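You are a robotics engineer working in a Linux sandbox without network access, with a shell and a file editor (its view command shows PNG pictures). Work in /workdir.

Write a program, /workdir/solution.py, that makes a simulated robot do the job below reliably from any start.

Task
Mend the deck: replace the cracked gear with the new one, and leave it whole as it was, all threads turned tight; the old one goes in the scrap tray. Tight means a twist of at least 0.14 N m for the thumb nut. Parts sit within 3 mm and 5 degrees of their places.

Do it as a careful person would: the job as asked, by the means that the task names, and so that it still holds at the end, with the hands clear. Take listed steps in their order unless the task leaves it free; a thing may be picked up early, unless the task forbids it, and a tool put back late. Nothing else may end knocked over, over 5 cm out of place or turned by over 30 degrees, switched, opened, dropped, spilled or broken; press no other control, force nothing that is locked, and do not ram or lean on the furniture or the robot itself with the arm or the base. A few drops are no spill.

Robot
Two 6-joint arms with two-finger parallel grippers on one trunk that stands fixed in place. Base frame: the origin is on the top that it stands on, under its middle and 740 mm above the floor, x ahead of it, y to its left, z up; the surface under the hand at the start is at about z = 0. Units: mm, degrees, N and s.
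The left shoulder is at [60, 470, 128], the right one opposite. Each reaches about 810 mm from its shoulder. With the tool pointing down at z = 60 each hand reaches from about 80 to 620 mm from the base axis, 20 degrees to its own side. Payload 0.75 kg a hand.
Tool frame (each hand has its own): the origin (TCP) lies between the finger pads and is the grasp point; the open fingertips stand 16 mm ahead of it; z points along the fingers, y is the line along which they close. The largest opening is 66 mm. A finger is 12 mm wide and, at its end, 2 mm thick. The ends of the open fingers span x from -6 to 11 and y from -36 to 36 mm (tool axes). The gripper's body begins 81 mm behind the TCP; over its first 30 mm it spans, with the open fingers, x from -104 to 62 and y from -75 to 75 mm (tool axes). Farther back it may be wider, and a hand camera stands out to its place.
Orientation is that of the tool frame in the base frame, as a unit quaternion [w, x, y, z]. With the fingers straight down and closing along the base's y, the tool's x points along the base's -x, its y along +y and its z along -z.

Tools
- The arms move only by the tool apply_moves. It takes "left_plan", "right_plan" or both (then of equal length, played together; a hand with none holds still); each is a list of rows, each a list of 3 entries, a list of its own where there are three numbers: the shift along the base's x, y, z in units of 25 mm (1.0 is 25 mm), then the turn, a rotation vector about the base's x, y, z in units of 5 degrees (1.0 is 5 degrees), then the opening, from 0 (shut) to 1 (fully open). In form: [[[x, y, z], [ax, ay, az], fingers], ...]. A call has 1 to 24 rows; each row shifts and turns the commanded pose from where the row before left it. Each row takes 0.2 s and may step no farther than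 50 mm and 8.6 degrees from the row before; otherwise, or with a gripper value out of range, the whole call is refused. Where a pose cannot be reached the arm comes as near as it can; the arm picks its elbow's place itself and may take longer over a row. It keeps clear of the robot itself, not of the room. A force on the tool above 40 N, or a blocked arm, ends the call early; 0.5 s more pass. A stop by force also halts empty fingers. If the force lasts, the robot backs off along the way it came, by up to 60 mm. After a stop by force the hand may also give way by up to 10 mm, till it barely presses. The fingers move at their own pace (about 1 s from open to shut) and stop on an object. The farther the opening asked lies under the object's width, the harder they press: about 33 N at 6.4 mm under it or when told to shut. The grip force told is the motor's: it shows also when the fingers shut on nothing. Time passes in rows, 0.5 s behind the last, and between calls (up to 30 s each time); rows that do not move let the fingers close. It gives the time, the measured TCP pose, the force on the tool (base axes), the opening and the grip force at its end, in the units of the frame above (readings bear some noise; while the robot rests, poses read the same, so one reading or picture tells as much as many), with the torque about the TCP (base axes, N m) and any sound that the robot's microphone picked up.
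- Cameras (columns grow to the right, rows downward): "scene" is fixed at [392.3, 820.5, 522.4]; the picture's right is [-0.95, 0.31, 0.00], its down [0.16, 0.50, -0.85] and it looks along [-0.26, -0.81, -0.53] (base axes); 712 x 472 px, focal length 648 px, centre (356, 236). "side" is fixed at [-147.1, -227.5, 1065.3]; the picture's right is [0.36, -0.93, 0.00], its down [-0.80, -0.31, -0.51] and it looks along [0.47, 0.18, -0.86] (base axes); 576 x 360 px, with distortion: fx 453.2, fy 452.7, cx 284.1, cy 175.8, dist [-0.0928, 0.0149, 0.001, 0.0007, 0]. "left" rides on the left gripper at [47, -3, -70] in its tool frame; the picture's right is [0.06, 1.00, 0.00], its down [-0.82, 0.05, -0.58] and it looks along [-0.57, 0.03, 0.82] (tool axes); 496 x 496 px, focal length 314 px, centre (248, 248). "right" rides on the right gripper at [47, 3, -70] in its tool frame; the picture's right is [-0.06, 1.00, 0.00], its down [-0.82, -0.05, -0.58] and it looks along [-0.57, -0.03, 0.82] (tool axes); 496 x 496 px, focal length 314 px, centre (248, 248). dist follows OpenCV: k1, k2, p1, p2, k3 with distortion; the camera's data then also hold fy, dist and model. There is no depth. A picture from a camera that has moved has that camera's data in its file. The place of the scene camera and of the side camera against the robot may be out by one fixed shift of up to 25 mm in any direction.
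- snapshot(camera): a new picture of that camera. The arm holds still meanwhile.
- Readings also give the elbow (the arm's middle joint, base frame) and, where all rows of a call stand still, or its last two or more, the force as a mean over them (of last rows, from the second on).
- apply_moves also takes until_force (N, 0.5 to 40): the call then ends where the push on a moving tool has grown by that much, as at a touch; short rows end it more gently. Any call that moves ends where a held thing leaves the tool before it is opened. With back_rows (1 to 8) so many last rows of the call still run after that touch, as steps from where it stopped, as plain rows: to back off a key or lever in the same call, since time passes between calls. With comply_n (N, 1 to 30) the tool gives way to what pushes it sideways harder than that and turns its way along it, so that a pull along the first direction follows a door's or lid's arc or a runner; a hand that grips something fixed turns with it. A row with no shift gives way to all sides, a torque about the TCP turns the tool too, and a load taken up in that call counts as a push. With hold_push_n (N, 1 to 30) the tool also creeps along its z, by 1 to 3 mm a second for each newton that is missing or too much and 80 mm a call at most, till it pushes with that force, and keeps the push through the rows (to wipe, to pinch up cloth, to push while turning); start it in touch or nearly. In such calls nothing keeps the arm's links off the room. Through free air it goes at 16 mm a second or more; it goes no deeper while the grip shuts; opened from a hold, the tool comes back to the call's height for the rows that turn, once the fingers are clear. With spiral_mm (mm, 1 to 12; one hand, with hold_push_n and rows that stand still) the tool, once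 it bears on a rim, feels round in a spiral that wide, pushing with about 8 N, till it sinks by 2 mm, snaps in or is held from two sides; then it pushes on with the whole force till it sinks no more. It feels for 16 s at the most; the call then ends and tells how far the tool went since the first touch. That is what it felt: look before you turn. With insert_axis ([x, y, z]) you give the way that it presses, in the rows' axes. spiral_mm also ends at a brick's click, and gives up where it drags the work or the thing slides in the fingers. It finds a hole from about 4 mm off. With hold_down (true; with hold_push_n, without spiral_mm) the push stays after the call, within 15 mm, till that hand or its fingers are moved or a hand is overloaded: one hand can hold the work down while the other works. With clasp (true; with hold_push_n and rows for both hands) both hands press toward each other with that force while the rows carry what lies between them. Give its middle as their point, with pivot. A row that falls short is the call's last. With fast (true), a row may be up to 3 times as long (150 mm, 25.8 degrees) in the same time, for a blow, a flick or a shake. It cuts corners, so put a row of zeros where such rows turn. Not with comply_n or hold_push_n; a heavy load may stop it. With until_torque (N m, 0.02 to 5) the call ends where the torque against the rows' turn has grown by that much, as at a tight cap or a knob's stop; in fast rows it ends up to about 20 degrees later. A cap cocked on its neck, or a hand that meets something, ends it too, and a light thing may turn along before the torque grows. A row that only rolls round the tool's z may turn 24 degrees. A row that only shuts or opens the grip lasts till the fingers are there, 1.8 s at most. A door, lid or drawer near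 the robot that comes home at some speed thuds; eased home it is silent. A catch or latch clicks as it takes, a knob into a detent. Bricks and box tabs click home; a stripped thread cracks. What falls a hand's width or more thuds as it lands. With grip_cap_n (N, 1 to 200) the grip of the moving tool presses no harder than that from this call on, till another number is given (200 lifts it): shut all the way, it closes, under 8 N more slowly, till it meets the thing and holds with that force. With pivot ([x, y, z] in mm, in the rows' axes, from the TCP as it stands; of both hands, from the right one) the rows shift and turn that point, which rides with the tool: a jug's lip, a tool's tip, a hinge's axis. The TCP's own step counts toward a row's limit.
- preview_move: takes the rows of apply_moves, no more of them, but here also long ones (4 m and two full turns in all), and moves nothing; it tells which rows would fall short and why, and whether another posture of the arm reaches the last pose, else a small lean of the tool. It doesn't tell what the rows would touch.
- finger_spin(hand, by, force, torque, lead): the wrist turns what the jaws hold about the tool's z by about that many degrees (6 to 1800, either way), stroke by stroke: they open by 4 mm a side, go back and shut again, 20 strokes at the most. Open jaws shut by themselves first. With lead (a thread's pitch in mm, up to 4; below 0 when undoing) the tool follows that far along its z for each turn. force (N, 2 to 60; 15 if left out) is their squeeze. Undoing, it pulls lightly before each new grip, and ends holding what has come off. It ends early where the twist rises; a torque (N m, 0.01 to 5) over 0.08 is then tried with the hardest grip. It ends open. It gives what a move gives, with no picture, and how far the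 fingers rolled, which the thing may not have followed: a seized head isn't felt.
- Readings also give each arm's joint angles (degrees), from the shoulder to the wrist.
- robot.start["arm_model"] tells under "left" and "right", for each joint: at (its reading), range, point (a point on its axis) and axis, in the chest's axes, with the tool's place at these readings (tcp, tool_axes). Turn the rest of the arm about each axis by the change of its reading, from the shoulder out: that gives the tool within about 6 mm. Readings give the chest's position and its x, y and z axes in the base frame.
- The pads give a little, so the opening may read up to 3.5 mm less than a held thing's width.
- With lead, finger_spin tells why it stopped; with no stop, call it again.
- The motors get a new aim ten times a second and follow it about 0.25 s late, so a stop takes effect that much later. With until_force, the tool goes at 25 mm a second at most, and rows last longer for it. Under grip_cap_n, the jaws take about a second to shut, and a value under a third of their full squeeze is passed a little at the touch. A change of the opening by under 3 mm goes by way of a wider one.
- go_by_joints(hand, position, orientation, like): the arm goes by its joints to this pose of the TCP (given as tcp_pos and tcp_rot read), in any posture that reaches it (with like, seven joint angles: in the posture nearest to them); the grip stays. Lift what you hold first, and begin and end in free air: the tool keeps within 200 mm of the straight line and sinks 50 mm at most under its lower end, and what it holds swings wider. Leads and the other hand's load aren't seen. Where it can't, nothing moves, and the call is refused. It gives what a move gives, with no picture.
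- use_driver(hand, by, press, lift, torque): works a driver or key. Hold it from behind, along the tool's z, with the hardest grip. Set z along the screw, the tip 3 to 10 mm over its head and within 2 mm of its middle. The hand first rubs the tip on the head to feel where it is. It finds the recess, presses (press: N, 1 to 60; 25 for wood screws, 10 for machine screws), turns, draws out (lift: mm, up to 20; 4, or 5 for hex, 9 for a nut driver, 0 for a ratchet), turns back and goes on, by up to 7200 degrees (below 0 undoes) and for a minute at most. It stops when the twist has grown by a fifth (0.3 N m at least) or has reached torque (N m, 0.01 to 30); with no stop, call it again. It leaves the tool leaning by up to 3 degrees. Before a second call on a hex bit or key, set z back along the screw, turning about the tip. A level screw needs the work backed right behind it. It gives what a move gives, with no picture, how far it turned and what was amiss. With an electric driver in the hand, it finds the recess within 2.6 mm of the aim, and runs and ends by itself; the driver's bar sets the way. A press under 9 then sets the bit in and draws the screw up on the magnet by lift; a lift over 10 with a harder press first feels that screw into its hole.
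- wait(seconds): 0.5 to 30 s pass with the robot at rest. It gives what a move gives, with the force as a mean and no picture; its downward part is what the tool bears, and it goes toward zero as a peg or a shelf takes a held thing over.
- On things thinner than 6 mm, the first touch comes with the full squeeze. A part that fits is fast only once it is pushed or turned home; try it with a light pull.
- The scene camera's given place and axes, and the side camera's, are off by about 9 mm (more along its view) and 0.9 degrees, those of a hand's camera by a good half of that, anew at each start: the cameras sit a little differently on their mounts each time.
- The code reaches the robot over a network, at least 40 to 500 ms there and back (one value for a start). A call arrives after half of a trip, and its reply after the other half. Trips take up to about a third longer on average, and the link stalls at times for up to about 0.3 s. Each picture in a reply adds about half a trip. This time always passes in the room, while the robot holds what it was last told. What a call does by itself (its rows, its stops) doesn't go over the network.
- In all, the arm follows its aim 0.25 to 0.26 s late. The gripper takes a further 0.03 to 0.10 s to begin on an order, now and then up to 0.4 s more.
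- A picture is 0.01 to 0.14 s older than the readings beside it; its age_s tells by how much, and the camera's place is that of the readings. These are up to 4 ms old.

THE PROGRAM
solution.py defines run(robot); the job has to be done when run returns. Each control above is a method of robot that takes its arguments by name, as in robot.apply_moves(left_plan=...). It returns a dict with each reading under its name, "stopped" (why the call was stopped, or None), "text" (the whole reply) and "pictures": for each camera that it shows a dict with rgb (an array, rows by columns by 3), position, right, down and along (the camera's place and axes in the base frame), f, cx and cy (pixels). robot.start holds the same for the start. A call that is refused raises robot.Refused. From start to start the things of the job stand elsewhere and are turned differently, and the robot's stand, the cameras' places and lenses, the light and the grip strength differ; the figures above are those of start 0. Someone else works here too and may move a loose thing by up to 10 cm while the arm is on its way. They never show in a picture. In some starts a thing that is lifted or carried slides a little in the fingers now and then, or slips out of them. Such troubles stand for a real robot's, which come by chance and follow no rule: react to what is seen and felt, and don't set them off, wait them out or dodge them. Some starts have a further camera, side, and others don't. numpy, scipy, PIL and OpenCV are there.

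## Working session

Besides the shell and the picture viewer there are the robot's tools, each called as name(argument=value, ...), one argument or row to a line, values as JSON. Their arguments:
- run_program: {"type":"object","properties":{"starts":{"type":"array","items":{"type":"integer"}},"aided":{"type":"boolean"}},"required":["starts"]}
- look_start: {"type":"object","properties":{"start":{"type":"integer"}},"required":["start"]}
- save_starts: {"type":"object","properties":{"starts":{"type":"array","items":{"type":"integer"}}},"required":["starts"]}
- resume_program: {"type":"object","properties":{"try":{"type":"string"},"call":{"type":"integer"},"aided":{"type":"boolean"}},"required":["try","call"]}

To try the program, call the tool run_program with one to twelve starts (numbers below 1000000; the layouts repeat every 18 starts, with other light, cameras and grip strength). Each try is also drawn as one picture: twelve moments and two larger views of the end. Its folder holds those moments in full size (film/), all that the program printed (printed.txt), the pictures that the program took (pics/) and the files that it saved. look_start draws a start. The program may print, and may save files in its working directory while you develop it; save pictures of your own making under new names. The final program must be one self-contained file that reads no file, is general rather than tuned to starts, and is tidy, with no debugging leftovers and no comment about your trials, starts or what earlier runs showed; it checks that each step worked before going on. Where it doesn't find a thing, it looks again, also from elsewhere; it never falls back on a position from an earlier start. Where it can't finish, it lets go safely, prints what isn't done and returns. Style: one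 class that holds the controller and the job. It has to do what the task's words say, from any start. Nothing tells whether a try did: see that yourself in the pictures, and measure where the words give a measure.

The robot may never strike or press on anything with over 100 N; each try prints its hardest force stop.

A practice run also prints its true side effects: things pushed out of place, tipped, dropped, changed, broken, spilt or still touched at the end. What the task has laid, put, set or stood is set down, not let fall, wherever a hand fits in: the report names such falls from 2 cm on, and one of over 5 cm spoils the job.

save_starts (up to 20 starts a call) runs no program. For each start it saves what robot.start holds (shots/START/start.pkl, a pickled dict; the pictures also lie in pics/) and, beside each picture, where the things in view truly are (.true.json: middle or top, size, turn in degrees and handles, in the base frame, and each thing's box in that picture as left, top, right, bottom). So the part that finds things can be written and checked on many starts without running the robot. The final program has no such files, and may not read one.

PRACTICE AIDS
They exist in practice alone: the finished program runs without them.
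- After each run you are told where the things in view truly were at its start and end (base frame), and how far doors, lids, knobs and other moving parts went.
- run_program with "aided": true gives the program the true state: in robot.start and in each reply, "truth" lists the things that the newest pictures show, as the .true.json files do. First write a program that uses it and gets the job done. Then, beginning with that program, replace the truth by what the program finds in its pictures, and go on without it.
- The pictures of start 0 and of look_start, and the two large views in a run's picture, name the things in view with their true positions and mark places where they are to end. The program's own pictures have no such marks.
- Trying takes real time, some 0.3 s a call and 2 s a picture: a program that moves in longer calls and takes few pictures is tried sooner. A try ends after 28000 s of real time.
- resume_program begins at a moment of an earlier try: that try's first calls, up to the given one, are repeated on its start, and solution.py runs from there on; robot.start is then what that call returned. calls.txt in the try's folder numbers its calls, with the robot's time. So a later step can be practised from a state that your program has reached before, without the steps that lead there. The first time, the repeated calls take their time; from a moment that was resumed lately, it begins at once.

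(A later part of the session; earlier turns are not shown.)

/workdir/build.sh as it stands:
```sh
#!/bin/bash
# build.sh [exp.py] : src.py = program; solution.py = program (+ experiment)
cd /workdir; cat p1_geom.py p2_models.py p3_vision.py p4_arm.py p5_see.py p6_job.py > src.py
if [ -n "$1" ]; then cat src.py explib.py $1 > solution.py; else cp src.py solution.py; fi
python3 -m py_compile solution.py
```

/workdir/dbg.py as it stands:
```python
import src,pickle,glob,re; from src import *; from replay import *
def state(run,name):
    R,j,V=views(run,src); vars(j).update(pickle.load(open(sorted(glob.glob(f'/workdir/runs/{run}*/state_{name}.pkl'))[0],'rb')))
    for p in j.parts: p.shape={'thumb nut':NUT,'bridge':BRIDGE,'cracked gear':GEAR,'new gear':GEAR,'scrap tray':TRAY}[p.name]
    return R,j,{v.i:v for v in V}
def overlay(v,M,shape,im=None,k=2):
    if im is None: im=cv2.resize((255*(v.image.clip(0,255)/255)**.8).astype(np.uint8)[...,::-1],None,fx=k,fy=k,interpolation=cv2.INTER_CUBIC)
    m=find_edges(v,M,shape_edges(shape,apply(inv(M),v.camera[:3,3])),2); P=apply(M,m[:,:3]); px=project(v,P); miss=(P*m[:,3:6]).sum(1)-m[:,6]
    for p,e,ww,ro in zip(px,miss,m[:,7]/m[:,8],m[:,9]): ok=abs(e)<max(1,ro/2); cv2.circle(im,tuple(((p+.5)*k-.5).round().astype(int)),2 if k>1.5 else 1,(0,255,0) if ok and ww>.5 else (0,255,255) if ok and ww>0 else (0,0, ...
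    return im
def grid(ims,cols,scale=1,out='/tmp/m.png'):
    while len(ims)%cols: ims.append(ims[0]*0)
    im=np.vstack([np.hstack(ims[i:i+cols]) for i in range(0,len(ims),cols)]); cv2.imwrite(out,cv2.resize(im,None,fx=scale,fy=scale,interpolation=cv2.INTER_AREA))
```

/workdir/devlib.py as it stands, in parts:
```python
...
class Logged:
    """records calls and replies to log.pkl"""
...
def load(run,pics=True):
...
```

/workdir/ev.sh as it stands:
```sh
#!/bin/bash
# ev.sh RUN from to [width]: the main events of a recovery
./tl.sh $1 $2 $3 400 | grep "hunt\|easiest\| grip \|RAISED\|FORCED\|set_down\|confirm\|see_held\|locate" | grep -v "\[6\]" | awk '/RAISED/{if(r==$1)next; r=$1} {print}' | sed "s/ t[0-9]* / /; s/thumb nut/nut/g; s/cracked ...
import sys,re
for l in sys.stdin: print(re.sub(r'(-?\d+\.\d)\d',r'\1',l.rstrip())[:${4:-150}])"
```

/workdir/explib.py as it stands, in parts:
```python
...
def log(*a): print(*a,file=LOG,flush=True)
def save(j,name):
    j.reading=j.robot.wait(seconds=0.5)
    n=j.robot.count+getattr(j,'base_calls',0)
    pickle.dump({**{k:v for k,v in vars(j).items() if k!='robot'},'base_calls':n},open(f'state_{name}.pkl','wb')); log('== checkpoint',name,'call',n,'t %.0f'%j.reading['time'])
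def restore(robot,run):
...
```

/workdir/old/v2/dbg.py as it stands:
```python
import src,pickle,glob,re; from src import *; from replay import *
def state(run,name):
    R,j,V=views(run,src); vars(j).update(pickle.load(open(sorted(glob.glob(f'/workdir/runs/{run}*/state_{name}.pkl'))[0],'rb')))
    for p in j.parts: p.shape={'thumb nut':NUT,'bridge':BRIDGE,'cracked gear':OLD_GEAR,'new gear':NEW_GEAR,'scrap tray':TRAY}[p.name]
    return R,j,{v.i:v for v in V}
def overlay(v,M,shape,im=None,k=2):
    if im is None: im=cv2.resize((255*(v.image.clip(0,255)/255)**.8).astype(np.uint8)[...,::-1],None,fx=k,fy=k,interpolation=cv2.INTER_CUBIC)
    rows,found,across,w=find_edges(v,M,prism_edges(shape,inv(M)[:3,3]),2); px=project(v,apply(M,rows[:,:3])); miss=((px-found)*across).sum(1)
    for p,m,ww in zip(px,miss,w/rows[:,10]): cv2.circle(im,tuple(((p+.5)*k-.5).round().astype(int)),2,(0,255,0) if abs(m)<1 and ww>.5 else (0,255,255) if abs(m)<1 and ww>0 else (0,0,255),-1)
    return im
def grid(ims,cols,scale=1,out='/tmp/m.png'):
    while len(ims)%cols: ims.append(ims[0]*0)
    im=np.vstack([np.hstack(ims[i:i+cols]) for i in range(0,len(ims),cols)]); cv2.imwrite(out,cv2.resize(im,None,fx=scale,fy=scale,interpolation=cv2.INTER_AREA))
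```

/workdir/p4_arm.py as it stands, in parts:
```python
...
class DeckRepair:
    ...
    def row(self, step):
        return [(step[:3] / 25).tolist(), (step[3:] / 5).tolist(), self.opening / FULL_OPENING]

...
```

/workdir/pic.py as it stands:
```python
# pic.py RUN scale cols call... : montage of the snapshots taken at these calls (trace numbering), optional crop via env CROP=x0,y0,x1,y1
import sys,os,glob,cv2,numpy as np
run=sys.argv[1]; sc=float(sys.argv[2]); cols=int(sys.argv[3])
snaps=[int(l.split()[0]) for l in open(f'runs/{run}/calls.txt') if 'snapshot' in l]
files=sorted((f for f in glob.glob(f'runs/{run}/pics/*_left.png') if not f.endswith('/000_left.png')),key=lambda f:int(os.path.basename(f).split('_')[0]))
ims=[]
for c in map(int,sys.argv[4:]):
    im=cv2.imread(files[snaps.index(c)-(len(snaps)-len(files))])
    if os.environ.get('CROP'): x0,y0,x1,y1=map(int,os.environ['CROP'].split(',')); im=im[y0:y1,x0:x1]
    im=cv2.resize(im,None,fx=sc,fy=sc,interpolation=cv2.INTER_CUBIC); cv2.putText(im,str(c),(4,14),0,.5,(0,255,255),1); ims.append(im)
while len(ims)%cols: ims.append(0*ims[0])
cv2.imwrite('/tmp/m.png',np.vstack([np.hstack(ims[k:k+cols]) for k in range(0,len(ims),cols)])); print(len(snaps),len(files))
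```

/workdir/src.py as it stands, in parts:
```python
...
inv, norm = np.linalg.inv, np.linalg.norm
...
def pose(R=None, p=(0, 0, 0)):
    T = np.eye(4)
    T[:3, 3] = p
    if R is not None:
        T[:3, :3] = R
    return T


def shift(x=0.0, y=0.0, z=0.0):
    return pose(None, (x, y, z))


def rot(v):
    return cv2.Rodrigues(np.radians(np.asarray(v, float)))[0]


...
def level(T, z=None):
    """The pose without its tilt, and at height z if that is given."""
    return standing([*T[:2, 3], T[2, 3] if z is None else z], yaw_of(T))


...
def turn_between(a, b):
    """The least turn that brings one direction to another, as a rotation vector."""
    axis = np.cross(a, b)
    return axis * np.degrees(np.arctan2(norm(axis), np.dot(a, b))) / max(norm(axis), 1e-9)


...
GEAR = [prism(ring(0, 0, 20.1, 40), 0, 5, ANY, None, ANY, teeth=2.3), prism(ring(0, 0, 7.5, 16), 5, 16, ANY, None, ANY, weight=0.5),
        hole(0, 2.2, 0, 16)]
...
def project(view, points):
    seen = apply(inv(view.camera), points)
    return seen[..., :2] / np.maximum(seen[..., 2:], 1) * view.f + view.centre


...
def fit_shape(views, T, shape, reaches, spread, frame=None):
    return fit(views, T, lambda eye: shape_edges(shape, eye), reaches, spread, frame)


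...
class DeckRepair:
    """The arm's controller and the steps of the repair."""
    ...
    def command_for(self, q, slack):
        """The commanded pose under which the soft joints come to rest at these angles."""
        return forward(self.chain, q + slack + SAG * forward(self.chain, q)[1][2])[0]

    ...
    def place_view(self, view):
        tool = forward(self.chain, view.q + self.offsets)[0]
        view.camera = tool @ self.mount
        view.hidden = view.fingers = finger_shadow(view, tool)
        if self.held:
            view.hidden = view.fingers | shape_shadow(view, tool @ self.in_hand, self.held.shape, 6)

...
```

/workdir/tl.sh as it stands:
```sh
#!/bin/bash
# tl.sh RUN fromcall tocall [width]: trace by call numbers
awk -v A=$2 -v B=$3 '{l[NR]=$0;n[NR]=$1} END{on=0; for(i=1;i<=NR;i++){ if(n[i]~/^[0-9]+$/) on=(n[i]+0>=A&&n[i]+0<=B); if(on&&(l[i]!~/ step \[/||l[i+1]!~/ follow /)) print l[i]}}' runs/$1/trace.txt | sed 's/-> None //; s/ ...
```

run_program(
  starts=[45,47,49,48,50,53],
  aided=true,
)

```text
start 45: the program ran to its end; ended at 937 s after 535 calls; force stops 0; side effects: none; picture: runs/032_start45/film.png
truly, at the start (base frame, mm): tape deck middle [199.0, 29.0, 34.0], turned -36.0 degrees; reel hub middle [191.0, 55.0, 41.0], turned -36.0 degrees; reel hub middle [226.0, 30.0, 41.0], turned -36.0 degrees; gear middle [371.0, 122.0, 8.0], turned -157.0 degrees; gear bridge middle [191.0, 18.0, 55.0], turned -36.0 degrees; thumb nut middle [149.0, 48.0, 65.0], turned -36.0 degrees; thumb nut middle [233.0, -12.0, 65.0], turned -36.0 degrees; cracked gear middle [191.0, 18.0, 41.0], turned -36.0 degrees; scrap tray top [414.0, -50.0, 4.0], turned -150.0 degrees; scrap tray middle [414.0, -50.0, 10.0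], turned -150.0 degrees; top frame middle [346.0, -265.0, 13.0], turned -92.0 degrees; leaflet middle [623.0, 98.0, 133.0], turned -90.0 degrees; switch board middle [346.0, -385.0, 6.0], turned -87.0 degrees; leaflet middle [615.0, -405.0, 133.0], turned -90.0 degrees; keypad case middle [346.0, -510.0, 13.0], turned -90.0 degrees
truly, at the end (base frame, mm): tape deck middle [199.0, 38.0, 34.0], turned -36.0 degrees; reel hub middle [192.0, 64.0, 41.0], turned -36.0 degrees; reel hub middle [226.0, 39.0, 41.0], turned -36.0 degrees; gear middle [191.0, 27.0, 41.0], turned -53.0 degrees; gear bridge middle [191.0, 27.0, 55.0], turned -36.0 degrees; thumb nut middle [149.0, 58.0, 70.0], turned -8.0 degrees; thumb nut middle [216.0, -29.0, 36.0], turned 142.0 degrees; cracked gear middle [420.0, -52.0, 12.0], turned -146.0 degrees; scrap tray top [413.0, -49.0, 4.0], turned -150.0 degrees; keypad case middle [346.0, -510.0, 13.0], turned -90.0 degrees; switch board middle [346.0, -385.0, 6.0], turned -87.0 degrees; scrap tray middle [413.0, -49.0, 10.0], turned -150.0 degrees; top frame middle [346.0, -265.0, 13.0], turned -92.0 degrees; leaflet middle [615.0, -405.0, 133.0], turned -90.0 degrees
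Trouble: the thumb nut slipped out of the fingers.
Trouble: the bridge slipped out of the fingers.
Trouble: the thumb nut slipped out of the fingers.
Trouble: row 3 steps farther than a row can; nothing moved.
Trouble: row 3 steps farther than a row can; nothing moved.
Trouble: row 3 steps farther than a row can; nothing moved.
Trouble: row 3 steps farther than a row can; nothing moved.
Trouble: row 3 steps farther than a row can; nothing moved.
Trouble: row 3 steps farther than a row can; nothing moved.
Trouble: row 3 steps farther than a row can; nothing moved.
Not done: screwing the first nut on, screwing the second nut on.

start 47: the program ran to its end; ended at 1422 s after 637 calls; force stops 0; side effects: none; picture: runs/032_start47/film.png
truly, at the start (base frame, mm): tape deck middle [265.0, 154.0, 34.0], turned -49.0 degrees; reel hub middle [263.0, 180.0, 41.0], turned -49.0 degrees; reel hub middle [291.0, 148.0, 41.0], turned -49.0 degrees; gear middle [225.0, -2.0, 8.0], turned 52.0 degrees; gear bridge middle [255.0, 145.0, 55.0], turned -49.0 degrees; thumb nut middle [221.0, 184.0, 65.0], turned -49.0 degrees; thumb nut middle [289.0, 105.0, 65.0], turned -49.0 degrees; cracked gear middle [255.0, 145.0, 41.0], turned -49.0 degrees; scrap tray top [353.0, -130.0, 4.0], turned -135.0 degrees; scrap tray middle [353.0, -130.0, 10.0], turned -135.0 degrees; leaflet middle [548.0, -12.0, 133.0], turned -90.0 degrees; top frame middle [296.0, -315.0, 13.0], turned -92.0 degrees
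truly, at the end (base frame, mm): tape deck middle [253.0, 163.0, 34.0], turned -54.0 degrees; reel hub middle [254.0, 190.0, 41.0], turned -54.0 degrees; reel hub middle [279.0, 156.0, 41.0], turned -54.0 degrees; gear middle [242.0, 155.0, 41.0], turned 158.0 degrees; gear bridge middle [242.0, 155.0, 54.0], turned -55.0 degrees; thumb nut middle [212.0, 197.0, 65.0], turned -167.0 degrees; thumb nut middle [273.0, 113.0, 65.0], turned 102.0 degrees; cracked gear middle [350.0, -127.0, 12.0], turned -132.0 degrees; scrap tray top [354.0, -131.0, 4.0], turned -135.0 degrees; switch board middle [296.0, -435.0, 6.0], turned -87.0 degrees; keypad case middle [296.0, -560.0, 13.0], turned -90.0 degrees; leaflet middle [548.0, -12.0, 133.0], turned -90.0 degrees; top frame middle [296.0, -315.0, 13.0], turned -92.0 degrees; scrap tray middle [354.0, -131.0, 10.0], turned -135.0 degrees; leaflet middle [565.0, -455.0, 133.0], turned -90.0 degrees
Trouble: the bridge slipped out of the fingers.
Trouble: the cracked gear slipped out of the fingers.
Trouble: the thumb nut slipped out of the fingers.
The deck is mended.

start 49: the program ran to its end; ended at 905 s after 557 calls; force stops 1, the hardest at 41 N; side effects: none; picture: runs/032_start49/film.png
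truly, at the start (base frame, mm): tape deck middle [146.0, 268.0, 34.0], turned -92.0 degrees; reel hub middle [162.0, 289.0, 41.0], turned -92.0 degrees; reel hub middle [161.0, 246.0, 41.0], turned -92.0 degrees; gear middle [292.0, 300.0, 8.0], turned 101.0 degrees; gear bridge middle [132.0, 268.0, 55.0], turned -92.0 degrees; thumb nut middle [133.0, 320.0, 65.0], turned -92.0 degrees; thumb nut middle [130.0, 216.0, 65.0], turned -92.0 degrees; cracked gear middle [132.0, 268.0, 41.0], turned -92.0 degrees; scrap tray top [130.0, 45.0, 4.0], turned -79.0 degrees; leaflet middle [465.0, -255.0, 133.0], turned -90.0 degrees; keypad case middle [196.0, -360.0, 13.0], turned -90.0 degrees; leaflet middle [463.0, 253.0, 133.0], turned -91.0 degrees; switch board middle [196.0, -235.0, 6.0], turned -87.0 degrees; top frame middle [196.0, -115.0, 13.0], turned -92.0 degrees
truly, at the end (base frame, mm): tape deck middle [140.0, 280.0, 34.0], turned -93.0 degrees; reel hub middle [157.0, 300.0, 41.0], turned -93.0 degrees; reel hub middle [155.0, 258.0, 41.0], turned -93.0 degrees; gear middle [126.0, 281.0, 41.0], turned -172.0 degrees; gear bridge middle [126.0, 281.0, 54.0], turned -93.0 degrees; thumb nut middle [128.0, 333.0, 65.0], turned -157.0 degrees; thumb nut middle [123.0, 229.0, 65.0], turned 48.0 degrees; cracked gear middle [130.0, 45.0, 12.0], turned -172.0 degrees; scrap tray top [130.0, 45.0, 4.0], turned -79.0 degrees; leaflet middle [465.0, -255.0, 133.0], turned -90.0 degrees; scrap tray middle [130.0, 45.0, 10.0], turned -79.0 degrees; keypad case middle [196.0, -360.0, 13.0], turned -90.0 degrees; leaflet middle [463.0, 253.0, 133.0], turned -91.0 degrees; switch board middle [196.0, -235.0, 6.0], turned -87.0 degrees; top frame middle [196.0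, -115.0, 13.0], turned -92.0 degrees
Trouble: the thumb nut slipped out of the fingers.
Trouble: the thumb nut slipped out of the fingers.
Trouble: the arm was stopped (stopped in row 5 (left hand): the force on the tool passed its limit at 41 N (the readings are from after the stop)).
Trouble: the thumb nut slipped out of the fingers.
The deck is mended.

start 48: the program ran to its end; ended at 1148 s after 594 calls; force stops 0; side effects: none; picture: runs/032_start48/film.png
truly, at the start (base frame, mm): tape deck middle [304.0, 124.0, 34.0], turned -90.0 degrees; reel hub middle [320.0, 145.0, 41.0], turned -90.0 degrees; reel hub middle [320.0, 102.0, 41.0], turned -90.0 degrees; gear middle [477.0, 151.0, 8.0], turned 171.0 degrees; gear bridge middle [290.0, 123.0, 55.0], turned -90.0 degrees; thumb nut middle [289.0, 175.0, 65.0], turned -90.0 degrees; thumb nut middle [290.0, 71.0, 65.0], turned -90.0 degrees; cracked gear middle [290.0, 123.0, 41.0], turned -90.0 degrees; scrap tray top [436.0, -101.0, 4.0], turned -96.0 degrees; scrap tray middle [436.0, -101.0, 10.0], turned -96.0 degrees; top frame middle [346.0, -265.0, 13.0], turned -92.0 degrees; leaflet middle [623.0, 78.0, 133.0], turned -89.0 degrees; switch board middle [346.0, -385.0, 6.0], turned -87.0 degrees
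truly, at the end (base frame, mm): tape deck middle [298.0, 128.0, 34.0], turned -91.0 degrees; reel hub middle [315.0, 149.0, 41.0], turned -91.0 degrees; reel hub middle [314.0, 106.0, 41.0], turned -91.0 degrees; gear middle [285.0, 128.0, 41.0], turned -14.0 degrees; gear bridge middle [284.0, 128.0, 54.0], turned -91.0 degrees; thumb nut middle [286.0, 180.0, 65.0], turned 119.0 degrees; thumb nut middle [283.0, 76.0, 65.0], turned -53.0 degrees; cracked gear middle [444.0, -108.0, 12.0], turned -147.0 degrees; scrap tray top [436.0, -102.0, 4.0], turned -96.0 degrees; scrap tray middle [436.0, -102.0, 10.0], turned -96.0 degrees; keypad case middle [346.0, -510.0, 13.0], turned -90.0 degrees; switch board middle [346.0, -385.0, 6.0], turned -87.0 degrees; top frame middle [346.0, -265.0, 13.0], turned -92.0 degrees; leaflet middle [623.0, 78.0, 133.0], turned -89.0 degrees; leaflet middle [615.0, -405.0, 133.0], turned -90.0 degrees
Trouble: the thumb nut slipped out of the fingers.
Trouble: the thumb nut slipped out of the fingers.
Trouble: the thumb nut slipped out of the fingers.
The deck is mended.

start 50: the program ran to its end; ended at 1360 s after 676 calls; force stops 0; side effects: none; picture: runs/032_start50/film.png
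truly, at the start (base frame, mm): tape deck middle [245.0, 78.0, 34.0], turned -80.0 degrees; reel hub middle [257.0, 102.0, 41.0], turned -80.0 degrees; reel hub middle [264.0, 60.0, 41.0], turned -80.0 degrees; gear middle [431.0, 103.0, 8.0], turned 154.0 degrees; gear bridge middle [231.0, 76.0, 55.0], turned -80.0 degrees; thumb nut middle [222.0, 127.0, 65.0], turned -80.0 degrees; thumb nut middle [240.0, 25.0, 65.0], turned -80.0 degrees; cracked gear middle [231.0, 76.0, 41.0], turned -80.0 degrees; scrap tray top [401.0, -87.0, 4.0], turned 170.0 degrees; scrap tray middle [401.0, -87.0, 10.0], turned 170.0 degrees; leaflet middle [613.0, 32.0, 133.0], turned -84.0 degrees; top frame middle [346.0, -365.0, 13.0], turned -92.0 degrees
truly, at the end (base frame, mm): tape deck middle [235.0, 89.0, 34.0], turned -85.0 degrees; reel hub middle [249.0, 111.0, 41.0], turned -85.0 degrees; reel hub middle [253.0, 69.0, 41.0], turned -85.0 degrees; gear middle [221.0, 87.0, 41.0], turned -130.0 degrees; gear bridge middle [221.0, 87.0, 54.0], turned -85.0 degrees; thumb nut middle [216.0, 139.0, 65.0], turned -173.0 degrees; thumb nut middle [225.0, 36.0, 65.0], turned 56.0 degrees; cracked gear middle [400.0, -84.0, 12.0], turned -170.0 degrees; scrap tray top [401.0, -87.0, 4.0], turned 170.0 degrees; scrap tray middle [401.0, -87.0, 10.0], turned 170.0 degrees; switch board middle [346.0, -485.0, 6.0], turned -87.0 degrees; top frame middle [346.0, -365.0, 13.0], turned -92.0 degrees; keypad case middle [346.0, -610.0, 13.0], turned -90.0 degrees; leaflet middle [613.0, 32.0, 133.0], turned -84.0 degrees; leaflet middle [615.0, -505.0, 133.0], turned -90.0 degrees
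Trouble: the thumb nut slipped out of the fingers.
Trouble: the cracked gear slipped out of the fingers.
Trouble: the new gear slipped out of the fingers.
Trouble: the new gear was lost from sight.
Trouble: the new gear was lost from sight.
Trouble: the new gear was lost from sight.
Trouble: the new gear was lost from sight.
Trouble: the new gear was lost from sight.
Trouble: the new gear was lost from sight.
The deck is mended.

start 53: the program ran to its end; ended at 844 s after 452 calls; force stops 0; side effects: none; picture: runs/032_start53/film.png
truly, at the start (base frame, mm): tape deck middle [287.0, 230.0, 34.0], turned -113.0 degrees; reel hub middle [310.0, 243.0, 41.0], turned -113.0 degrees; reel hub middle [294.0, 204.0, 41.0], turned -113.0 degrees; gear middle [203.0, 435.0, 8.0], turned -23.0 degrees; gear bridge middle [274.0, 236.0, 55.0], turned -113.0 degrees; thumb nut middle [295.0, 283.0, 65.0], turned -113.0 degrees; thumb nut middle [254.0, 188.0, 65.0], turned -113.0 degrees; cracked gear middle [274.0, 236.0, 41.0], turned -113.0 degrees; scrap tray top [279.0, 23.0, 4.0], turned -83.0 degrees; keypad case middle [246.0, -360.0, 13.0], turned -90.0 degrees; leaflet middle [515.0, -255.0, 133.0], turned -90.0 degrees; leaflet middle [498.0, 324.0, 133.0], turned -88.0 degrees; switch board middle [246.0, -235.0, 6.0], turned -87.0 degrees; top frame middle [246.0, -115.0, 13.0], turned -92.0 degrees
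truly, at the end (base frame, mm): tape deck middle [276.0, 240.0, 34.0], turned -113.0 degrees; reel hub middle [299.0, 253.0, 41.0], turned -113.0 degrees; reel hub middle [283.0, 214.0, 41.0], turned -113.0 degrees; gear middle [263.0, 245.0, 41.0], turned -32.0 degrees; gear bridge middle [263.0, 245.0, 54.0], turned -113.0 degrees; thumb nut middle [284.0, 294.0, 65.0], turned 40.0 degrees; thumb nut middle [243.0, 198.0, 65.0], turned 40.0 degrees; cracked gear middle [277.0, 23.0, 12.0], turned -165.0 degrees; scrap tray top [278.0, 23.0, 4.0], turned -83.0 degrees; scrap tray middle [278.0, 23.0, 10.0], turned -83.0 degrees; keypad case middle [246.0, -360.0, 13.0], turned -90.0 degrees; leaflet middle [515.0, -255.0, 133.0], turned -90.0 degrees; leaflet middle [498.0, 324.0, 133.0], turned -88.0 degrees; switch board middle [246.0, -235.0, 6.0], turned -87.0 degrees; top frame middle [246.0, -115.0, 13.0], turned -92.0 degrees
Trouble: the thumb nut slipped out of the fingers.
Trouble: the cracked gear slipped out of the fingers.
Trouble: the bridge slipped out of the fingers.
The deck is mended.
```

```bash
cd /workdir && grep checkpoint runs/032_start45/trace.txt | tr '\n' ';' | sed 's/== checkpoint//g'; echo; n=$(grep "checkpoint t04" runs/032_start45/trace.txt | awk '{print $5}'); ./tl.sh 032_start45 $((n-12)) $((n+2)) 170 | grep -v fit_deck | tail -22; sed -n "$((n-3)),$((n))p" runs/032_start45/calls.txt | cut -c1-400
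```

```text
 s01 call 24 t 41; s02 call 25 t 42; t01 call 70 t 143; s03 call 112 t 223; s04 call 171 t 344; t02 call 185 t 364; s05 call 220 t 444; s06 call 246 t 481; s07 call 283 t 530; s08 call 314 t 574; t03 call 337 t 625; t04 call 448 t 823; t05 call 461 t 840; t06 call 475 t 858; t07 call 489 t 877; t08 call 503 t 895; t09 call 517 t 914; fail call 531 t 932; t10 call 532 t 933;
 436 t812 step [10] [151.63 59.18 81.22] foot 63.98 F[-0.1, 0.3, 7.5] Tz-0.04 w18.6
 437 t813 step [2] [151.63 59.14 81.24] foot 64.01 F[0.2, -1.2, 4.4] Tz0.02 w18.6
 438 t814 set_fingers 28.80 [151.43 59.25 81.13]F[-0.2, -1.1, -0.5] Tz0.04 w28.5 g0.0
 438 t814 release 
 438 t814 insert 
 439 t815 follow [3] to [151.86 58.51 112. 53.27] miss [-2.18 -1.79 6.41 -0.48 0.17 -0.01] F[-0.4, 1.5, -0.9] Tz0.03 w28.5
 440 t815 locate ns thumb nut [151.88 58.82 63.89 0.03 0.11 -36.89] [6] 0.47 -> [151.85 58.69 64.57 0.7 -0.01 -36.91] 
 440 t815 on_seat thumb nut -> True [('thumb nut', [149.0, 58.0, 70.0], -8.0, 0), ('thumb nut', [216.0, -29.0, 36.0], 142.0, 0)]
 441 t817 follow [3] to [151.78 58.9 112. 40.09] miss [ 2.9 -0.63 2.16 -0.76 -0.04 0. ] F[0.3, -0.6, -2.1] Tz0.04 w28.5
 443 t818 follow [3] to [151.83 58.77 86.81 40.08] miss [ 0.74 2.42 -3.47 0.37 0.17 0.27] F[0.8, -0.3, 0.4] Tz0.0 w28.5
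 445 t820 step [5] [152.61 58.92 85. ] F[-1.1, -0.9, 1.4] Tz0.02 w28.5
 446 t822 step [5] [152.48 58.84 83.39] F[-0.4, 0.4, 1.0] Tz-0.04 w28.5
 446 t822 settle [151.93 58.92 82.77 40.1 ] 1.20 1.80 4 n2 miss [-0.55 0.08 -0.62 0.13 -0.19 -0.22]
== checkpoint t04 call 448 t 823
 449 t824 set_fingers 38.50 [152.36 59.13 82.59]F[0.0, 0.3, 1.4] Tz0.01 w38.8 g0.2
 450 t825 follow [3] to [152.36 59.13 97.59 40.3 ] miss [ 0.71 -0.98 3.95 -0.24 -0.04 -0.08] F[-0.2, 0.1, -2.7] Tz0.02 w38.8
445 820.1 s apply_moves
446 821.7 s apply_moves
447 822.9 s wait
448 823.9 s apply_moves
```

```bash
cd /workdir && grep checkpoint runs/032_start50/trace.txt | tr '\n' ';' | sed 's/== checkpoint//g'; echo; n=$(grep "checkpoint t03" runs/032_start50/trace.txt | awk '{print $5}'); ./ev.sh 032_start50 $((n-3)) $((n+230)) 170 | head -60
```

```text
 s01 call 24 t 42; s02 call 25 t 44; t01 call 72 t 152; s03 call 112 t 230; s04 call 176 t 363; s05 call 196 t 392; t02 call 217 t 425; s06 call 264 t 515; t03 call 277 t 531; t04 call 295 t 573; t05 call 321 t 638; t06 call 339 t 682; t07 call 357 t 724; t08 call 375 t 764; t09 call 401 t 821; s07 call 458 t 929; s08 call 486 t 970; s09 call 604 t 1225; s10 call 672 t 1355; t10 call 673 t 1356;
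 274 grip new gear [422.2 93.8 -1.7 0.0 0. -1.2] [422.1 91.8 19.7 -91.2] 13.7 [ -1.4 -0. -21.4 -0.0 0.1 0. ] F[0.2, -1.4, 5.3] w13.8
FORCED DROP new gear
 276 insert RAISED the new gear slipped out of the fingers
 291 hunt new gear [400.7 91.1 58.5 ] 90 -> q0.6 n167 merit 0.6 at [396.2 90.3 9.2] tilt 0 [('gear', [404, 100, 8], 165, 0)]
 291 easiest new gear [4320] cost 0.2 w 13.7 at [397.4 88.7 22.7] yaw -54 lean [ 0. -0. 0.]
 294 locate new gear [396.2 90.3 1.2 0. 0. -0.3]
 294 pick_up RAISED the new gear was lost from sight
 309 hunt new gear [396.2 90.3 1.2] 90 -> q0.5 n150 merit 0.5 at [396.4 89.8 9.6] tilt 0 [('gear', [404, 100, 8], 165, 0)]
 317 hunt new gear [396.4 89.8 1.6] 24 -> q0.6 n166 merit 0.6 at [396.4 89.8 9.2] tilt 0 [('gear', [404, 100, 8], 165, 0)]
 317 easiest new gear [4320] cost 0.3 w 13.7 at [397.4 88.1 22.7] yaw -58 lean [-0. 0. 0.]
 320 locate new gear [396.4 89.8 1.2 0. 0. -3.2]
 320 pick_up RAISED the new gear was lost from sight
 335 hunt new gear [396.4 89.8 1.2] 90 -> q0.6 n164 merit 0.6 at [396.4 90.0 9.4] tilt 0 [('gear', [404, 100, 8], 165, 0)]
 335 easiest new gear [4320] cost 0.1 w 13.7 at [397.7 88.4 22.9] yaw -51 lean [-0. 0. -0.]
 338 locate new gear [396.4 90.0 1.4 0. -0. -2.8]
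 338 pick_up RAISED the new gear was lost from sight
 353 hunt new gear [396.4 90.0 1.4] 90 -> q0.6 n156 merit 0.6 at [396.4 89.8 9.5] tilt 0 [('gear', [404, 100, 8], 165, 0)]
 353 easiest new gear [4320] cost 0.2 w 13.7 at [397.5 88.2 23.0] yaw -54 lean [ 0. -0. -0.]
 356 locate new gear [396.4 89.8 1.5 0. -0. -1.5]
 356 pick_up RAISED the new gear was lost from sight
 371 hunt new gear [396.4 89.8 1.5] 90 -> q0.6 n160 merit 0.6 at [396.2 90.0 9.6] tilt 0 [('gear', [404, 100, 8], 165, 0)]
 371 easiest new gear [4320] cost 0.2 w 13.7 at [397.4 88.3 23.1] yaw -56 lean [-0. -0. 0.]
 374 locate new gear [396.2 90.0 1.6 -0. -0. 0.9]
 374 pick_up RAISED the new gear was lost from sight
 389 hunt new gear [396.2 90.0 1.6] 90 -> q0.6 n158 merit 0.5 at [396.3 90.1 10. ] tilt 0 [('gear', [404, 100, 8], 165, 0)]
 397 hunt new gear [396.3 90.1 2. ] 24 -> q0.6 n162 merit 0.6 at [396.3 89.8 9.2] tilt 0 [('gear', [404, 100, 8], 165, 0)]
 397 easiest new gear [4320] cost 0.3 w 13.7 at [397.3 88.1 22.7] yaw -58 lean [0. 0. 0.]
 400 locate new gear [396.3 89.8 1.2 0. 0. -1.3]
 400 pick_up RAISED the new gear was lost from sight
 415 hunt new gear [396.3 89.8 1.2] 90 -> q0.6 n149 merit 0.5 at [396.4 89.6 9.1] tilt 0 [('gear', [404, 100, 8], 165, 0)]
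 423 hunt new gear [396.4 89.6 1.1] 24 -> q0.6 n151 merit 0.5 at [396.5 89.6 9.0] tilt 0 [('gear', [404, 100, 8], 165, 0)]
 423 easiest new gear [4320] cost 0.3 w 13.7 at [397.6 87.9 22.5] yaw -58 lean [0. 0. 0.]
 426 locate new gear [396.5 89.6 1.0 0. 0. -3.2] -> [394.7 91.8 0.6 0. 0.0 -6.0]
 428 locate new gear [394.7 91.8 0.6 0. 0.0 -6.0]
 439 grip new gear [394.7 91.8 0.6 0. 0.0 -6.0] [395.7 90.1 22.1 -61.2] 13.7 [ -2.0 -0.0 -20.2 -0.1 0.1 0. ] F[1.6, -1.7, 4] w13.5
 442 see_held -> True [ -2.2 0.1 -20.1 -0.1 1.4 -0.0]
 444 see_held -> True [ -2.4 -0.0 -20.3 -0.2 2.4 -0.0]
 458 easiest bridge [540] cost 0.0 w 17.3 at [ 75.8 139.3 17.9] yaw -87 lean [0. 0. 0.]
 460 confirm bridge -> True
 460 easiest bridge [540] cost 0.0 w 17.3 at [ 76.1 140.5 17.9] yaw -87 lean [0. 0. 0.]
 463 locate bridge [ 76.0 142.5 1.4 0. 0. 93.2] -> [ 75.2 141.6 2.2 0. -0. 93.3]
 465 locate bridge [ 75.2 141.6 2.2 0. -0. 93.3] -> [ 75.0 141.5 2.2 0.0 -0.0 93.1]
 469 grip bridge [ 75.0 141.5 2.2 0.0 -0.0 93.1] [ 75.1 139.5 18.7 -86.8] 17.3 [ -1.3 0.0 -15.5 0.2 -0.4 179.8 ] F[0, -1.1, 6.7] w17.1
 472 see_held -> True [ -1.0 0.2 -16.6 0.0 -0.4 179.7]
 474 see_held -> True [ -0.8 0.2 -16.6 0.1 -0.4 179.7]
 494 hunt nut [122.9 51.9 10.9] 90 -> q0.5 n128 merit 0.4 at [124.5 58.9 9.5] tilt 90 [[132, 62, 10], -156, 90), [206, 22, 36], 88, 0)]
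 502 hunt nut [128.6 54.5 9.5] 24 -> q0.7 n200 merit 0.7 at [123.1 58.6 9.8 ] tilt 90 [[132, 62, 10], -156, 90), [206, 22, 36], 88, 0)]
 505 easiest nut [900] cost 24.1 w 18.8 at [126.1 51.3 16.3] yaw -67 lean [-0. 30. -0.]
```

```bash
cd /workdir && cat > an72.py <<'E'
import pickle,glob,src,numpy as np
from src import *
np.set_printoptions(precision=2,suppress=True)
class N: start=None
for r in sorted(glob.glob('runs/03[02]*')):
    out=[]
    for f in sorted(glob.glob(r+'/state_*.pkl'),key=lambda f:pickle.load(open(f,'rb'))['base_calls']):
        j=DeckRepair(N); vars(j).update(pickle.load(open(f,'rb')))
        out.append('%s:%.1f'%(f.split('_')[-1][:-4],norm(turn_between(j.roll_axis,j.command_for(j.q,j.slack)[:3,2]))))
    print(r[5:],*out)
E
python3 an72.py; grep -n "!!" runs/032_start45/trace.txt | cut -c1-250 | head
```

```text
030_start37 s01:0.0 s02:0.0 s03:1.2 s04:0.9 s05:1.3 s06:0.9 s07:0.3 t01:0.3 s08:0.7 s09:0.1 s10:0.2 t02:0.2
030_start38 s01:0.3 s02:0.3 s03:0.7 s04:1.1 s05:0.2 s06:0.3 s07:1.1 s08:0.1 s09:0.4 s10:0.4 t01:0.4
030_start39 s01:0.4 s02:0.4 s03:1.0 s04:1.6 s05:1.5 s06:0.8 s07:1.1 s08:0.3 s09:0.4 s10:0.5 t01:0.5
030_start42 s01:0.3 s02:1.2 s03:0.5 s04:1.6 s05:1.1 s06:0.5 s07:1.3 s08:0.1 s09:0.7 s10:0.1 t01:0.1
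030_start43 s01:0.1 s02:0.1 s03:0.2 s04:0.3 s05:1.4 s06:0.3 t01:0.9 t02:0.1 s07:0.3 s08:0.3 s09:0.2 s10:0.5 t03:0.5
030_start51 s01:0.2 s02:0.2 s03:0.1 s04:0.2 s05:0.1 s06:0.4 s07:0.6 t01:0.2 s08:0.3 s09:0.3 s10:0.3 t02:0.3
030_start54 s01:0.2 s02:0.3 s03:0.3 s04:0.9 s05:1.2 s06:0.6 s07:0.1 s08:0.4 s09:0.1 s10:0.2 t01:0.2
030_start60 s01:0.2 s02:0.7 s03:0.5 s04:0.8 s05:0.3 s06:0.6 s07:0.3 s08:0.5 s09:0.7 s10:0.5 t01:0.5
032_start45 s01:0.1 s02:0.1 t01:0.3 s03:0.2 s04:0.4 t02:0.5 s05:0.2 s06:1.2 s07:0.5 s08:0.4 t03:0.9 t04:32.6 t05:32.7 t06:32.7 t07:32.8 t08:32.6 t09:32.7 fail:32.8 t10:32.8
032_start47 s01:0.2 s02:0.2 s03:1.6 s04:0.5 t01:0.2 s05:1.1 t02:0.2 s06:0.7 s07:0.3 s08:0.3 t03:0.6 s09:0.2 s10:0.2 t04:0.2
032_start48 s01:0.2 s02:0.2 t01:0.5 s03:0.3 s04:0.3 s05:1.4 s06:1.0 s07:0.7 s08:0.3 t02:1.2 s09:0.1 t03:0.1 s10:0.2 t04:0.2
032_start49 s01:0.3 s02:0.3 t01:0.2 s03:0.9 s04:1.2 s05:0.4 s06:0.2 s07:0.3 s08:0.6 t02:0.1 t03:0.0 s09:0.2 t04:0.3 s10:0.2 t05:0.2
032_start50 s01:0.3 s02:0.3 t01:0.6 s03:0.5 s04:1.2 s05:0.2 t02:0.1 s06:0.9 t03:0.9 t04:0.4 t05:0.4 t06:0.2 t07:0.4 t08:0.4 t09:0.2 s07:0.9 s08:0.5 s09:0.2 s10:0.3 t10:0.3
032_start53 s01:0.1 s02:0.1 t01:0.5 s03:1.1 s04:0.8 s05:1.1 t02:0.4 s06:1.1 s07:0.3 t03:0.7 s08:0.5 s09:0.2 s10:0.3 t04:0.3
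615:   !! None ["left hand out of reach, approached as far as the arm can: row 2 (row 2: the arm can't take that pose from this posture; short by 7.0 mm and 0.0 degrees)"]
657:   !! None ["left hand out of reach, approached as far as the arm can: row 3 (row 3: the arm can't take that pose from this posture; short by 10.0 mm and 0.0 degrees)"]
671:   !! None ["left hand out of reach, approached as far as the arm can: row 3 (row 3: the arm can't take that pose from this posture; short by 29.0 mm and 1.0 degrees)"]
```

```bash
cd /workdir && sed -n '608,617p;650,673p' runs/032_start45/trace.txt | grep -v "fit_deck\| step " | sed 's/-> None //; s/  */ /g' | cut -c1-210
```

```text
 372 t692 set_fingers 28.80 [147.95 191.17 18.23]F[0.9, -0.5, 2.7] Tz-0.02 w28.8 g0.0
 372 t692 release 
 373 t693 follow [3] to [143.58 204.68 32.31 -72.28] miss [ 0.97 0.25 -0.88 -0.23 0.12 0.08] F[0.5, -1.9, -1.2] Tz-0.01 w28.8
 373 t693 set_down [149.12 188.87 20.61 -72.4 ] [152. 180. 0. 0. 0. 0.] 
 !! None ["left hand out of reach, approached as far as the arm can: row 2 (row 2: the arm can't take that pose from this posture; short by 7.0 mm and 0.0 degrees)"]
 374 t694 follow [23] to [177.54 159.87 200. 152.58] miss [ 31.15 -45.94 132.43 37.94 -43.65 -126.18] F[-1.0, -0.6, -1.8] Tz0.0 w65.7
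 394 t735 free_place thumb nut -> [232. 164. 0. 0. 0. 0.] 
 395 t735 can_reach [230.39 166.8 17.7 -60.66] -> True 
 395 t735 easiest thumb nut [72] -> ns cost 0.9 w 18.8 at [230.39 166.8 17.7 ] yaw -61 lean [ -0.24 -45. 0. ]
 396 t739 follow [13] to [230.39 166.8 101.96 -60.66] miss [-1.89 0.87 -4.98 0.26 -0.01 -0.18] F[1.2, -1.9, 0.3] Tz0.03 w18.6
 396 t739 carry [230.39 166.8 17.7 -60.66] 
 397 t739 see_held ns -> True [-10.85 -0.04 -10.44 -0.35 75.4 0.3 ]
 !! None ["left hand out of reach, approached as far as the arm can: row 3 (row 3: the arm can't take that pose from this posture; short by 10.0 mm and 0.0 degrees)"]
 398 t741 follow [7] to [230.18 167.14 31.89 -60.66] miss [ -1.43 0.47 -52.44 0.52 0.24 0.09] F[-0.4, -0.5, 2.0] Tz0.03 w18.6
 399 t746 follow [17] to [230.18 167.14 19.89 -60.66] miss [-0.08 1.27 0.21 -0.16 -0.12 -0.15] F[0.2, -0.9, 1.4] Tz-0.02 w18.6
 404 t752 set_fingers 28.80 [229.36 163.77 16.93]F[1.5, -0.6, -3.1] Tz-0.02 w28.5 g0.0
 404 t752 release 
 405 t753 follow [3] to [222.3 176.18 30.93 -61.01] miss [-3.93 3.39 -6.13 1.11 0.61 -0.61] F[1.0, -2.3, -1.3] Tz0.01 w28.5
 405 t753 set_down [230.39 166.8 17.7 -60.66] [232. 164. 0. 0. 0. 0.] 
 !! None ["left hand out of reach, approached as far as the arm can: row 3 (row 3: the arm can't take that pose from this posture; short by 29.0 mm and 1.0 degrees)"]
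 406 t754 follow [22] to [260.7 147.61 200. 164.13] miss [ 38.36 -24.88 110.05 46.57 -37.33 -125.65] F[-0.4, -0.4, -1.7] Tz0.0 w65.7
```

```bash
cd /workdir && CROP=98,40,398,340 python3 pic.py 032_start50 1.2 3 294 426 428; n=$(grep -m1 "RAISED.*passed its limit" runs/032_start49/trace.txt | awk '{print $1}'); ./tl.sh 032_start49 $((n-26)) $n 200 | grep -v "fit_deck" | tail -22
```

```text
166 166
 305 t477 can_reach [ 93.03 324.13 45.72 23.02] -> False 
 306 t477 can_reach [ 93.38 323.54 45.72 38.02] -> False 
 307 t477 can_reach [ 92.16 322.58 45.08 -141.98] -> False 
 308 t477 can_reach [ 93.91 327.15 46.56 -51.98] -> False 
 309 t477 can_reach [ 91.6 323.52 45.08 -156.98] -> False 
 310 t477 can_reach [ 91.31 324.58 45.08 -171.98] -> False 
 311 t477 can_reach [ 95.79 325.21 46.11 -171.98] -> False 
 312 t477 can_reach [ 93.53 325.95 46.76 158.02] -> False 
 313 t477 can_reach [ 90.65 321.4 43.72 -141.98] -> False 
 314 t477 can_reach [ 89.84 322.78 43.72 -156.98] -> False 
 315 t477 can_reach [ 98.41 322.95 50.91 -36.98] -> True 
 315 t477 easiest thumb nut [2160] -> ns cost 68.0 w 18.8 at [ 98.41 322.95 50.91] yaw -37 lean [-0. 15. 0.]
 316 t512 follow [23] to [106.68 316.72 112. -36.98] miss [-0.82 2.12 -0.77 -0.82 -0.17 0.3 ] F[0.3, 0.5, 1.6] Tz-0.03 w33.0
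 317 t513 follow [2] to [106.68 316.72 89.54 -36.98] miss [ 0.71 -0.83 2.84 -1.07 -0.22 -0.04] F[-0.5, 0.6, 1.4] Tz0.0 w33.0
 318 t513 locate ns thumb nut [ 95.46 325.17 29.39 0. -0. 2.72] -> [ 95.55 325.55 29.04 0. -0.01 2.72] 
 319 t514 follow [2] to [100.14 322.08 58.29 -36.97] miss [ 0.36 -1.65 -1.39 -1.18 -0.54 -0.97] F[-1.8, 2.7, 21.2] Tz0.02 w33.3
 320 t514 locate ns thumb nut [ 95.55 325.55 29.04 0. -0.01 2.72] -> [ 95.7 325.5 29.08 -0. -0.01 2.72] 
 !! stopped in row 5 (left hand): the force on the tool passed its limit at 41 N (the readings are from after the stop); the commanded pose is now the measured one ['stopped in row 5 (left hand): the 
 321 t516 step RAISED the arm was stopped (stopped in row 5 (left hand): the force on the tool passed its limit at 41 N (the readings are from after the stop))
 321 t516 settle RAISED the arm was stopped (stopped in row 5 (left hand): the force on the tool passed its limit at 41 N (the readings are from after the stop))
 321 t516 pick_up RAISED the arm was stopped (stopped in row 5 (left hand): the force on the tool passed its limit at 41 N (the readings are from after the stop))
== checkpoint t03 call 322 t 518
```

View /tmp/m.png

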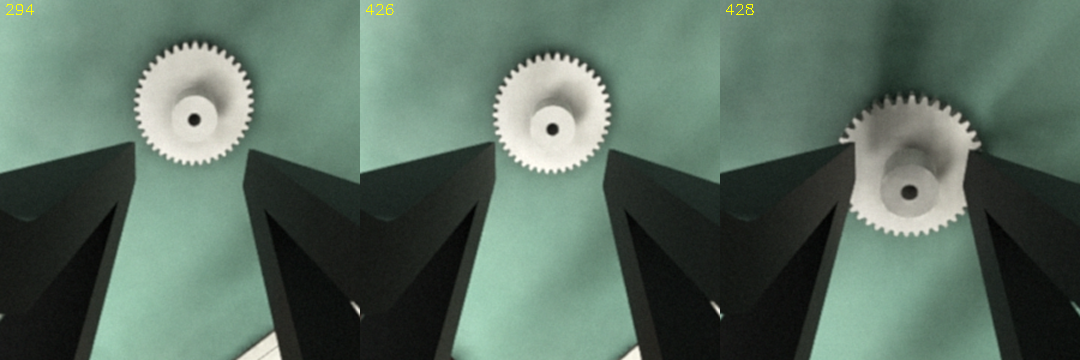

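```bash
cd /workdir && ./tl.sh 032_start45 374 380 170 | grep follow; ./tl.sh 032_start45 406 412 170 | grep follow; grep -h "out of reach" runs/02[89]*/trace.txt runs/03*/trace.txt | sed 's/.*(row [0-9]*: //; s/short by.*//' | sort | uniq -c; grep -c "out of reach" runs/02[89]*/trace.txt runs/03*/trace.txt | grep -v ":0" ; cat > an73.py <<'E'
from dbg import *
np.set_printoptions(precision=1,suppress=True)
R,j,V=state('032_start45','t04')
print(R.start['arm_model']['left']['range'])
for i in (373,374,376,396,398,399,405,406,408): print(i,R.log[i][2].get('left_joint angles'))
R,j,V=state('032_start50','t04'); j.held=None; ims=[]
for c,g in ((294,[396.2,90.3,1.2]),(426,[396.5,89.6,1]),(428,[394.7,91.8,.6])):
    v=V[c]; j.place_view(v); G=shift(*g)
    for reaches in ((4, 3, 2, 2), (10, 6, 4, 3, 2), (20, 14, 8, 5, 3, 2)):
        f=fit_shape([v],G,GEAR,reaches,(0.1,0.1,3,4,4,.5),level(G)); print(c,f.pose[:3,3],'%.2f'%f.quality,'%.0f'%f.count)
        if reaches[0]<15: p=project(v,f.pose[:3,3]+[0,0,5]).astype(int)*2; ims.append(overlay(v,f.pose,GEAR)[p[1]-180:p[1]+180,p[0]-180:p[0]+180])
grid(ims,4)
E
python3 an73.py
```

```text
 374 t694 follow [23] to [177.54 159.87 200. 152.58] miss [ 31.15 -45.94 132.43 37.94 -43.65 -126.18] F[-1.0, -0.6, -1.8] Tz0.0 w65.7
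 376 t698 follow [11] to [ 171.1 203.83 200. -117.42] miss [-1.95 2.68 -2.12 0.53 -0.15 -0.31] F[-0.3, 1.8, -1.7] Tz0.04 w65.7
 378 t701 follow [12] to [127.14 197.39 200. -27.42] miss [-0.05 2.36 -5.37 0.29 0.7 -0. ] F[0.0, -1.1, 0.1] Tz-0.01 w65.7
 380 t704 follow [12] to [133.59 153.43 200. 62.58] miss [-1.07 -1.41 3.47 -0.39 -0.61 0.13] F[-0.7, 3.3, -1.4] Tz0.0 w65.7
 406 t754 follow [22] to [260.7 147.61 200. 164.13] miss [ 38.36 -24.88 110.05 46.57 -37.33 -125.65] F[-0.4, -0.4, -1.7] Tz0.0 w65.7
 408 t758 follow [10] to [ 245.59 189.39 200. -105.87] miss [-2.39 1.78 -2.88 0.62 -0.15 0.32] F[-1.8, 2.0, -1.6] Tz-0.01 w65.7
 410 t761 follow [12] to [203.81 174.28 200. -15.87] miss [-2.51 0.86 -4.86 0.22 0.78 -0.17] F[1.8, -2.4, 1.4] Tz-0.01 w65.7
 412 t764 follow [12] to [218.92 132.5 200. 74.13] miss [-0.43 -0.16 0.97 -0.24 -0.69 0.09] F[-1.2, 1.6, -1.3] Tz-0.03 w65.7
      1 joint 6 at its end (1 is at the shoulder); 
      3 the arm can't take that pose from this posture; 
     60 the arm would meet the robot's body; 
runs/029_start21/trace.txt:12
runs/031_start45/trace.txt:11
runs/031_start47/trace.txt:38
runs/032_start45/trace.txt:3
[[-175.0, 175.0], [-104.0, 70.0], [0.0, 0.0], [2.0, 178.0], [-175.0, 175.0], [-105.0, 126.0], [-175.0, 175.0]]
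373 [73.5, -14.1, 0.0, 163.2, 4.8, -13.9, -6.6]
374 [72.4, -24.7, 0.0, 161.0, 13.7, -1.9, -16.5]
376 [67.0, -12.9, 0.0, 108.4, 0.8, 84.4, -53.2]
396 [60.6, -16.7, 0.0, 144.2, -1.2, 7.7, -1.3]
398 [60.5, -13.0, 0.0, 146.7, -8.3, 1.1, 5.5]
399 [61.1, 1.3, 0.0, 150.1, 2.7, -15.9, -4.8]
405 [61.5, -3.7, 0.0, 152.2, 5.1, -15.0, -6.9]
406 [61.6, -16.0, 0.0, 149.2, 15.3, -0.3, -17.2]
408 [56.1, -4.0, 0.0, 98.9, 0.9, 85.0, -53.2]
294 [396.2  90.8   1. ] 0.41 26
294 [396.2  90.9   1. ] 0.41 26
294 [395.1  92.    0.8] 0.52 32
426 [396.8  89.2   1. ] 0.28 17
426 [395.9  90.7   0.8] 0.42 27
426 [394.7  91.8   0.5] 0.52 33
428 [394.7  91.9   0.2] 0.50 25
428 [394.6  92.    0.2] 0.46 24
428 [394.6  91.9   0.2] 0.50 25
```

View /tmp/m.png

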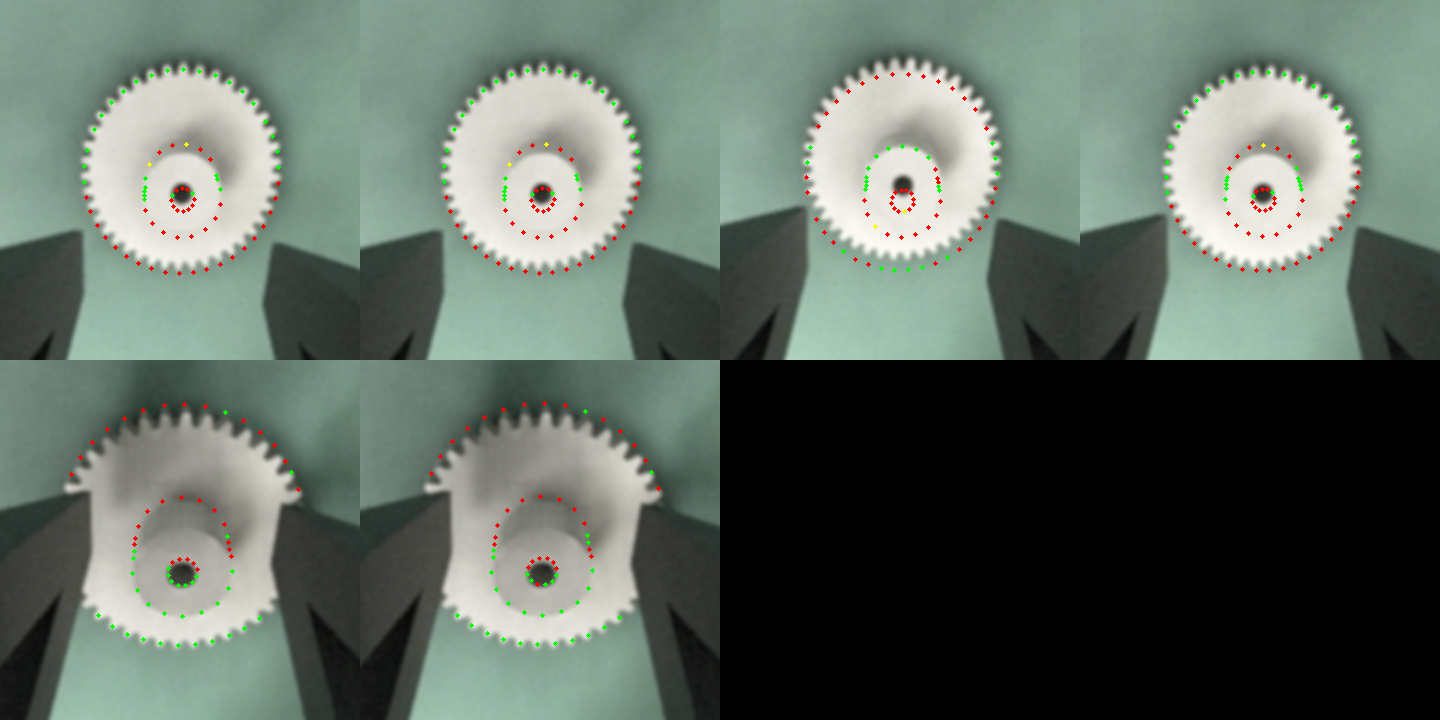

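```bash
cd /workdir && cat > exp17.py <<'E'
def run(robot):
    j=restore(Logged(robot),'032_start45'); out=[]
    for off in (0,1,2,3,4,6,8,11,15,20):
        axis=rot([off,0,0])@j.roll_axis
        try: j.robot.apply_moves(left_plan=[j.row(np.r_[0,0,0,axis*23.6]),j.row(np.r_[0,0,0,-axis*23.6])]); out.append((off,'ok'))
        except j.robot.Refused as e: out.append((off,'refused'))
    print(out)
E
./build.sh exp17.py
```

```text
(no output)
```

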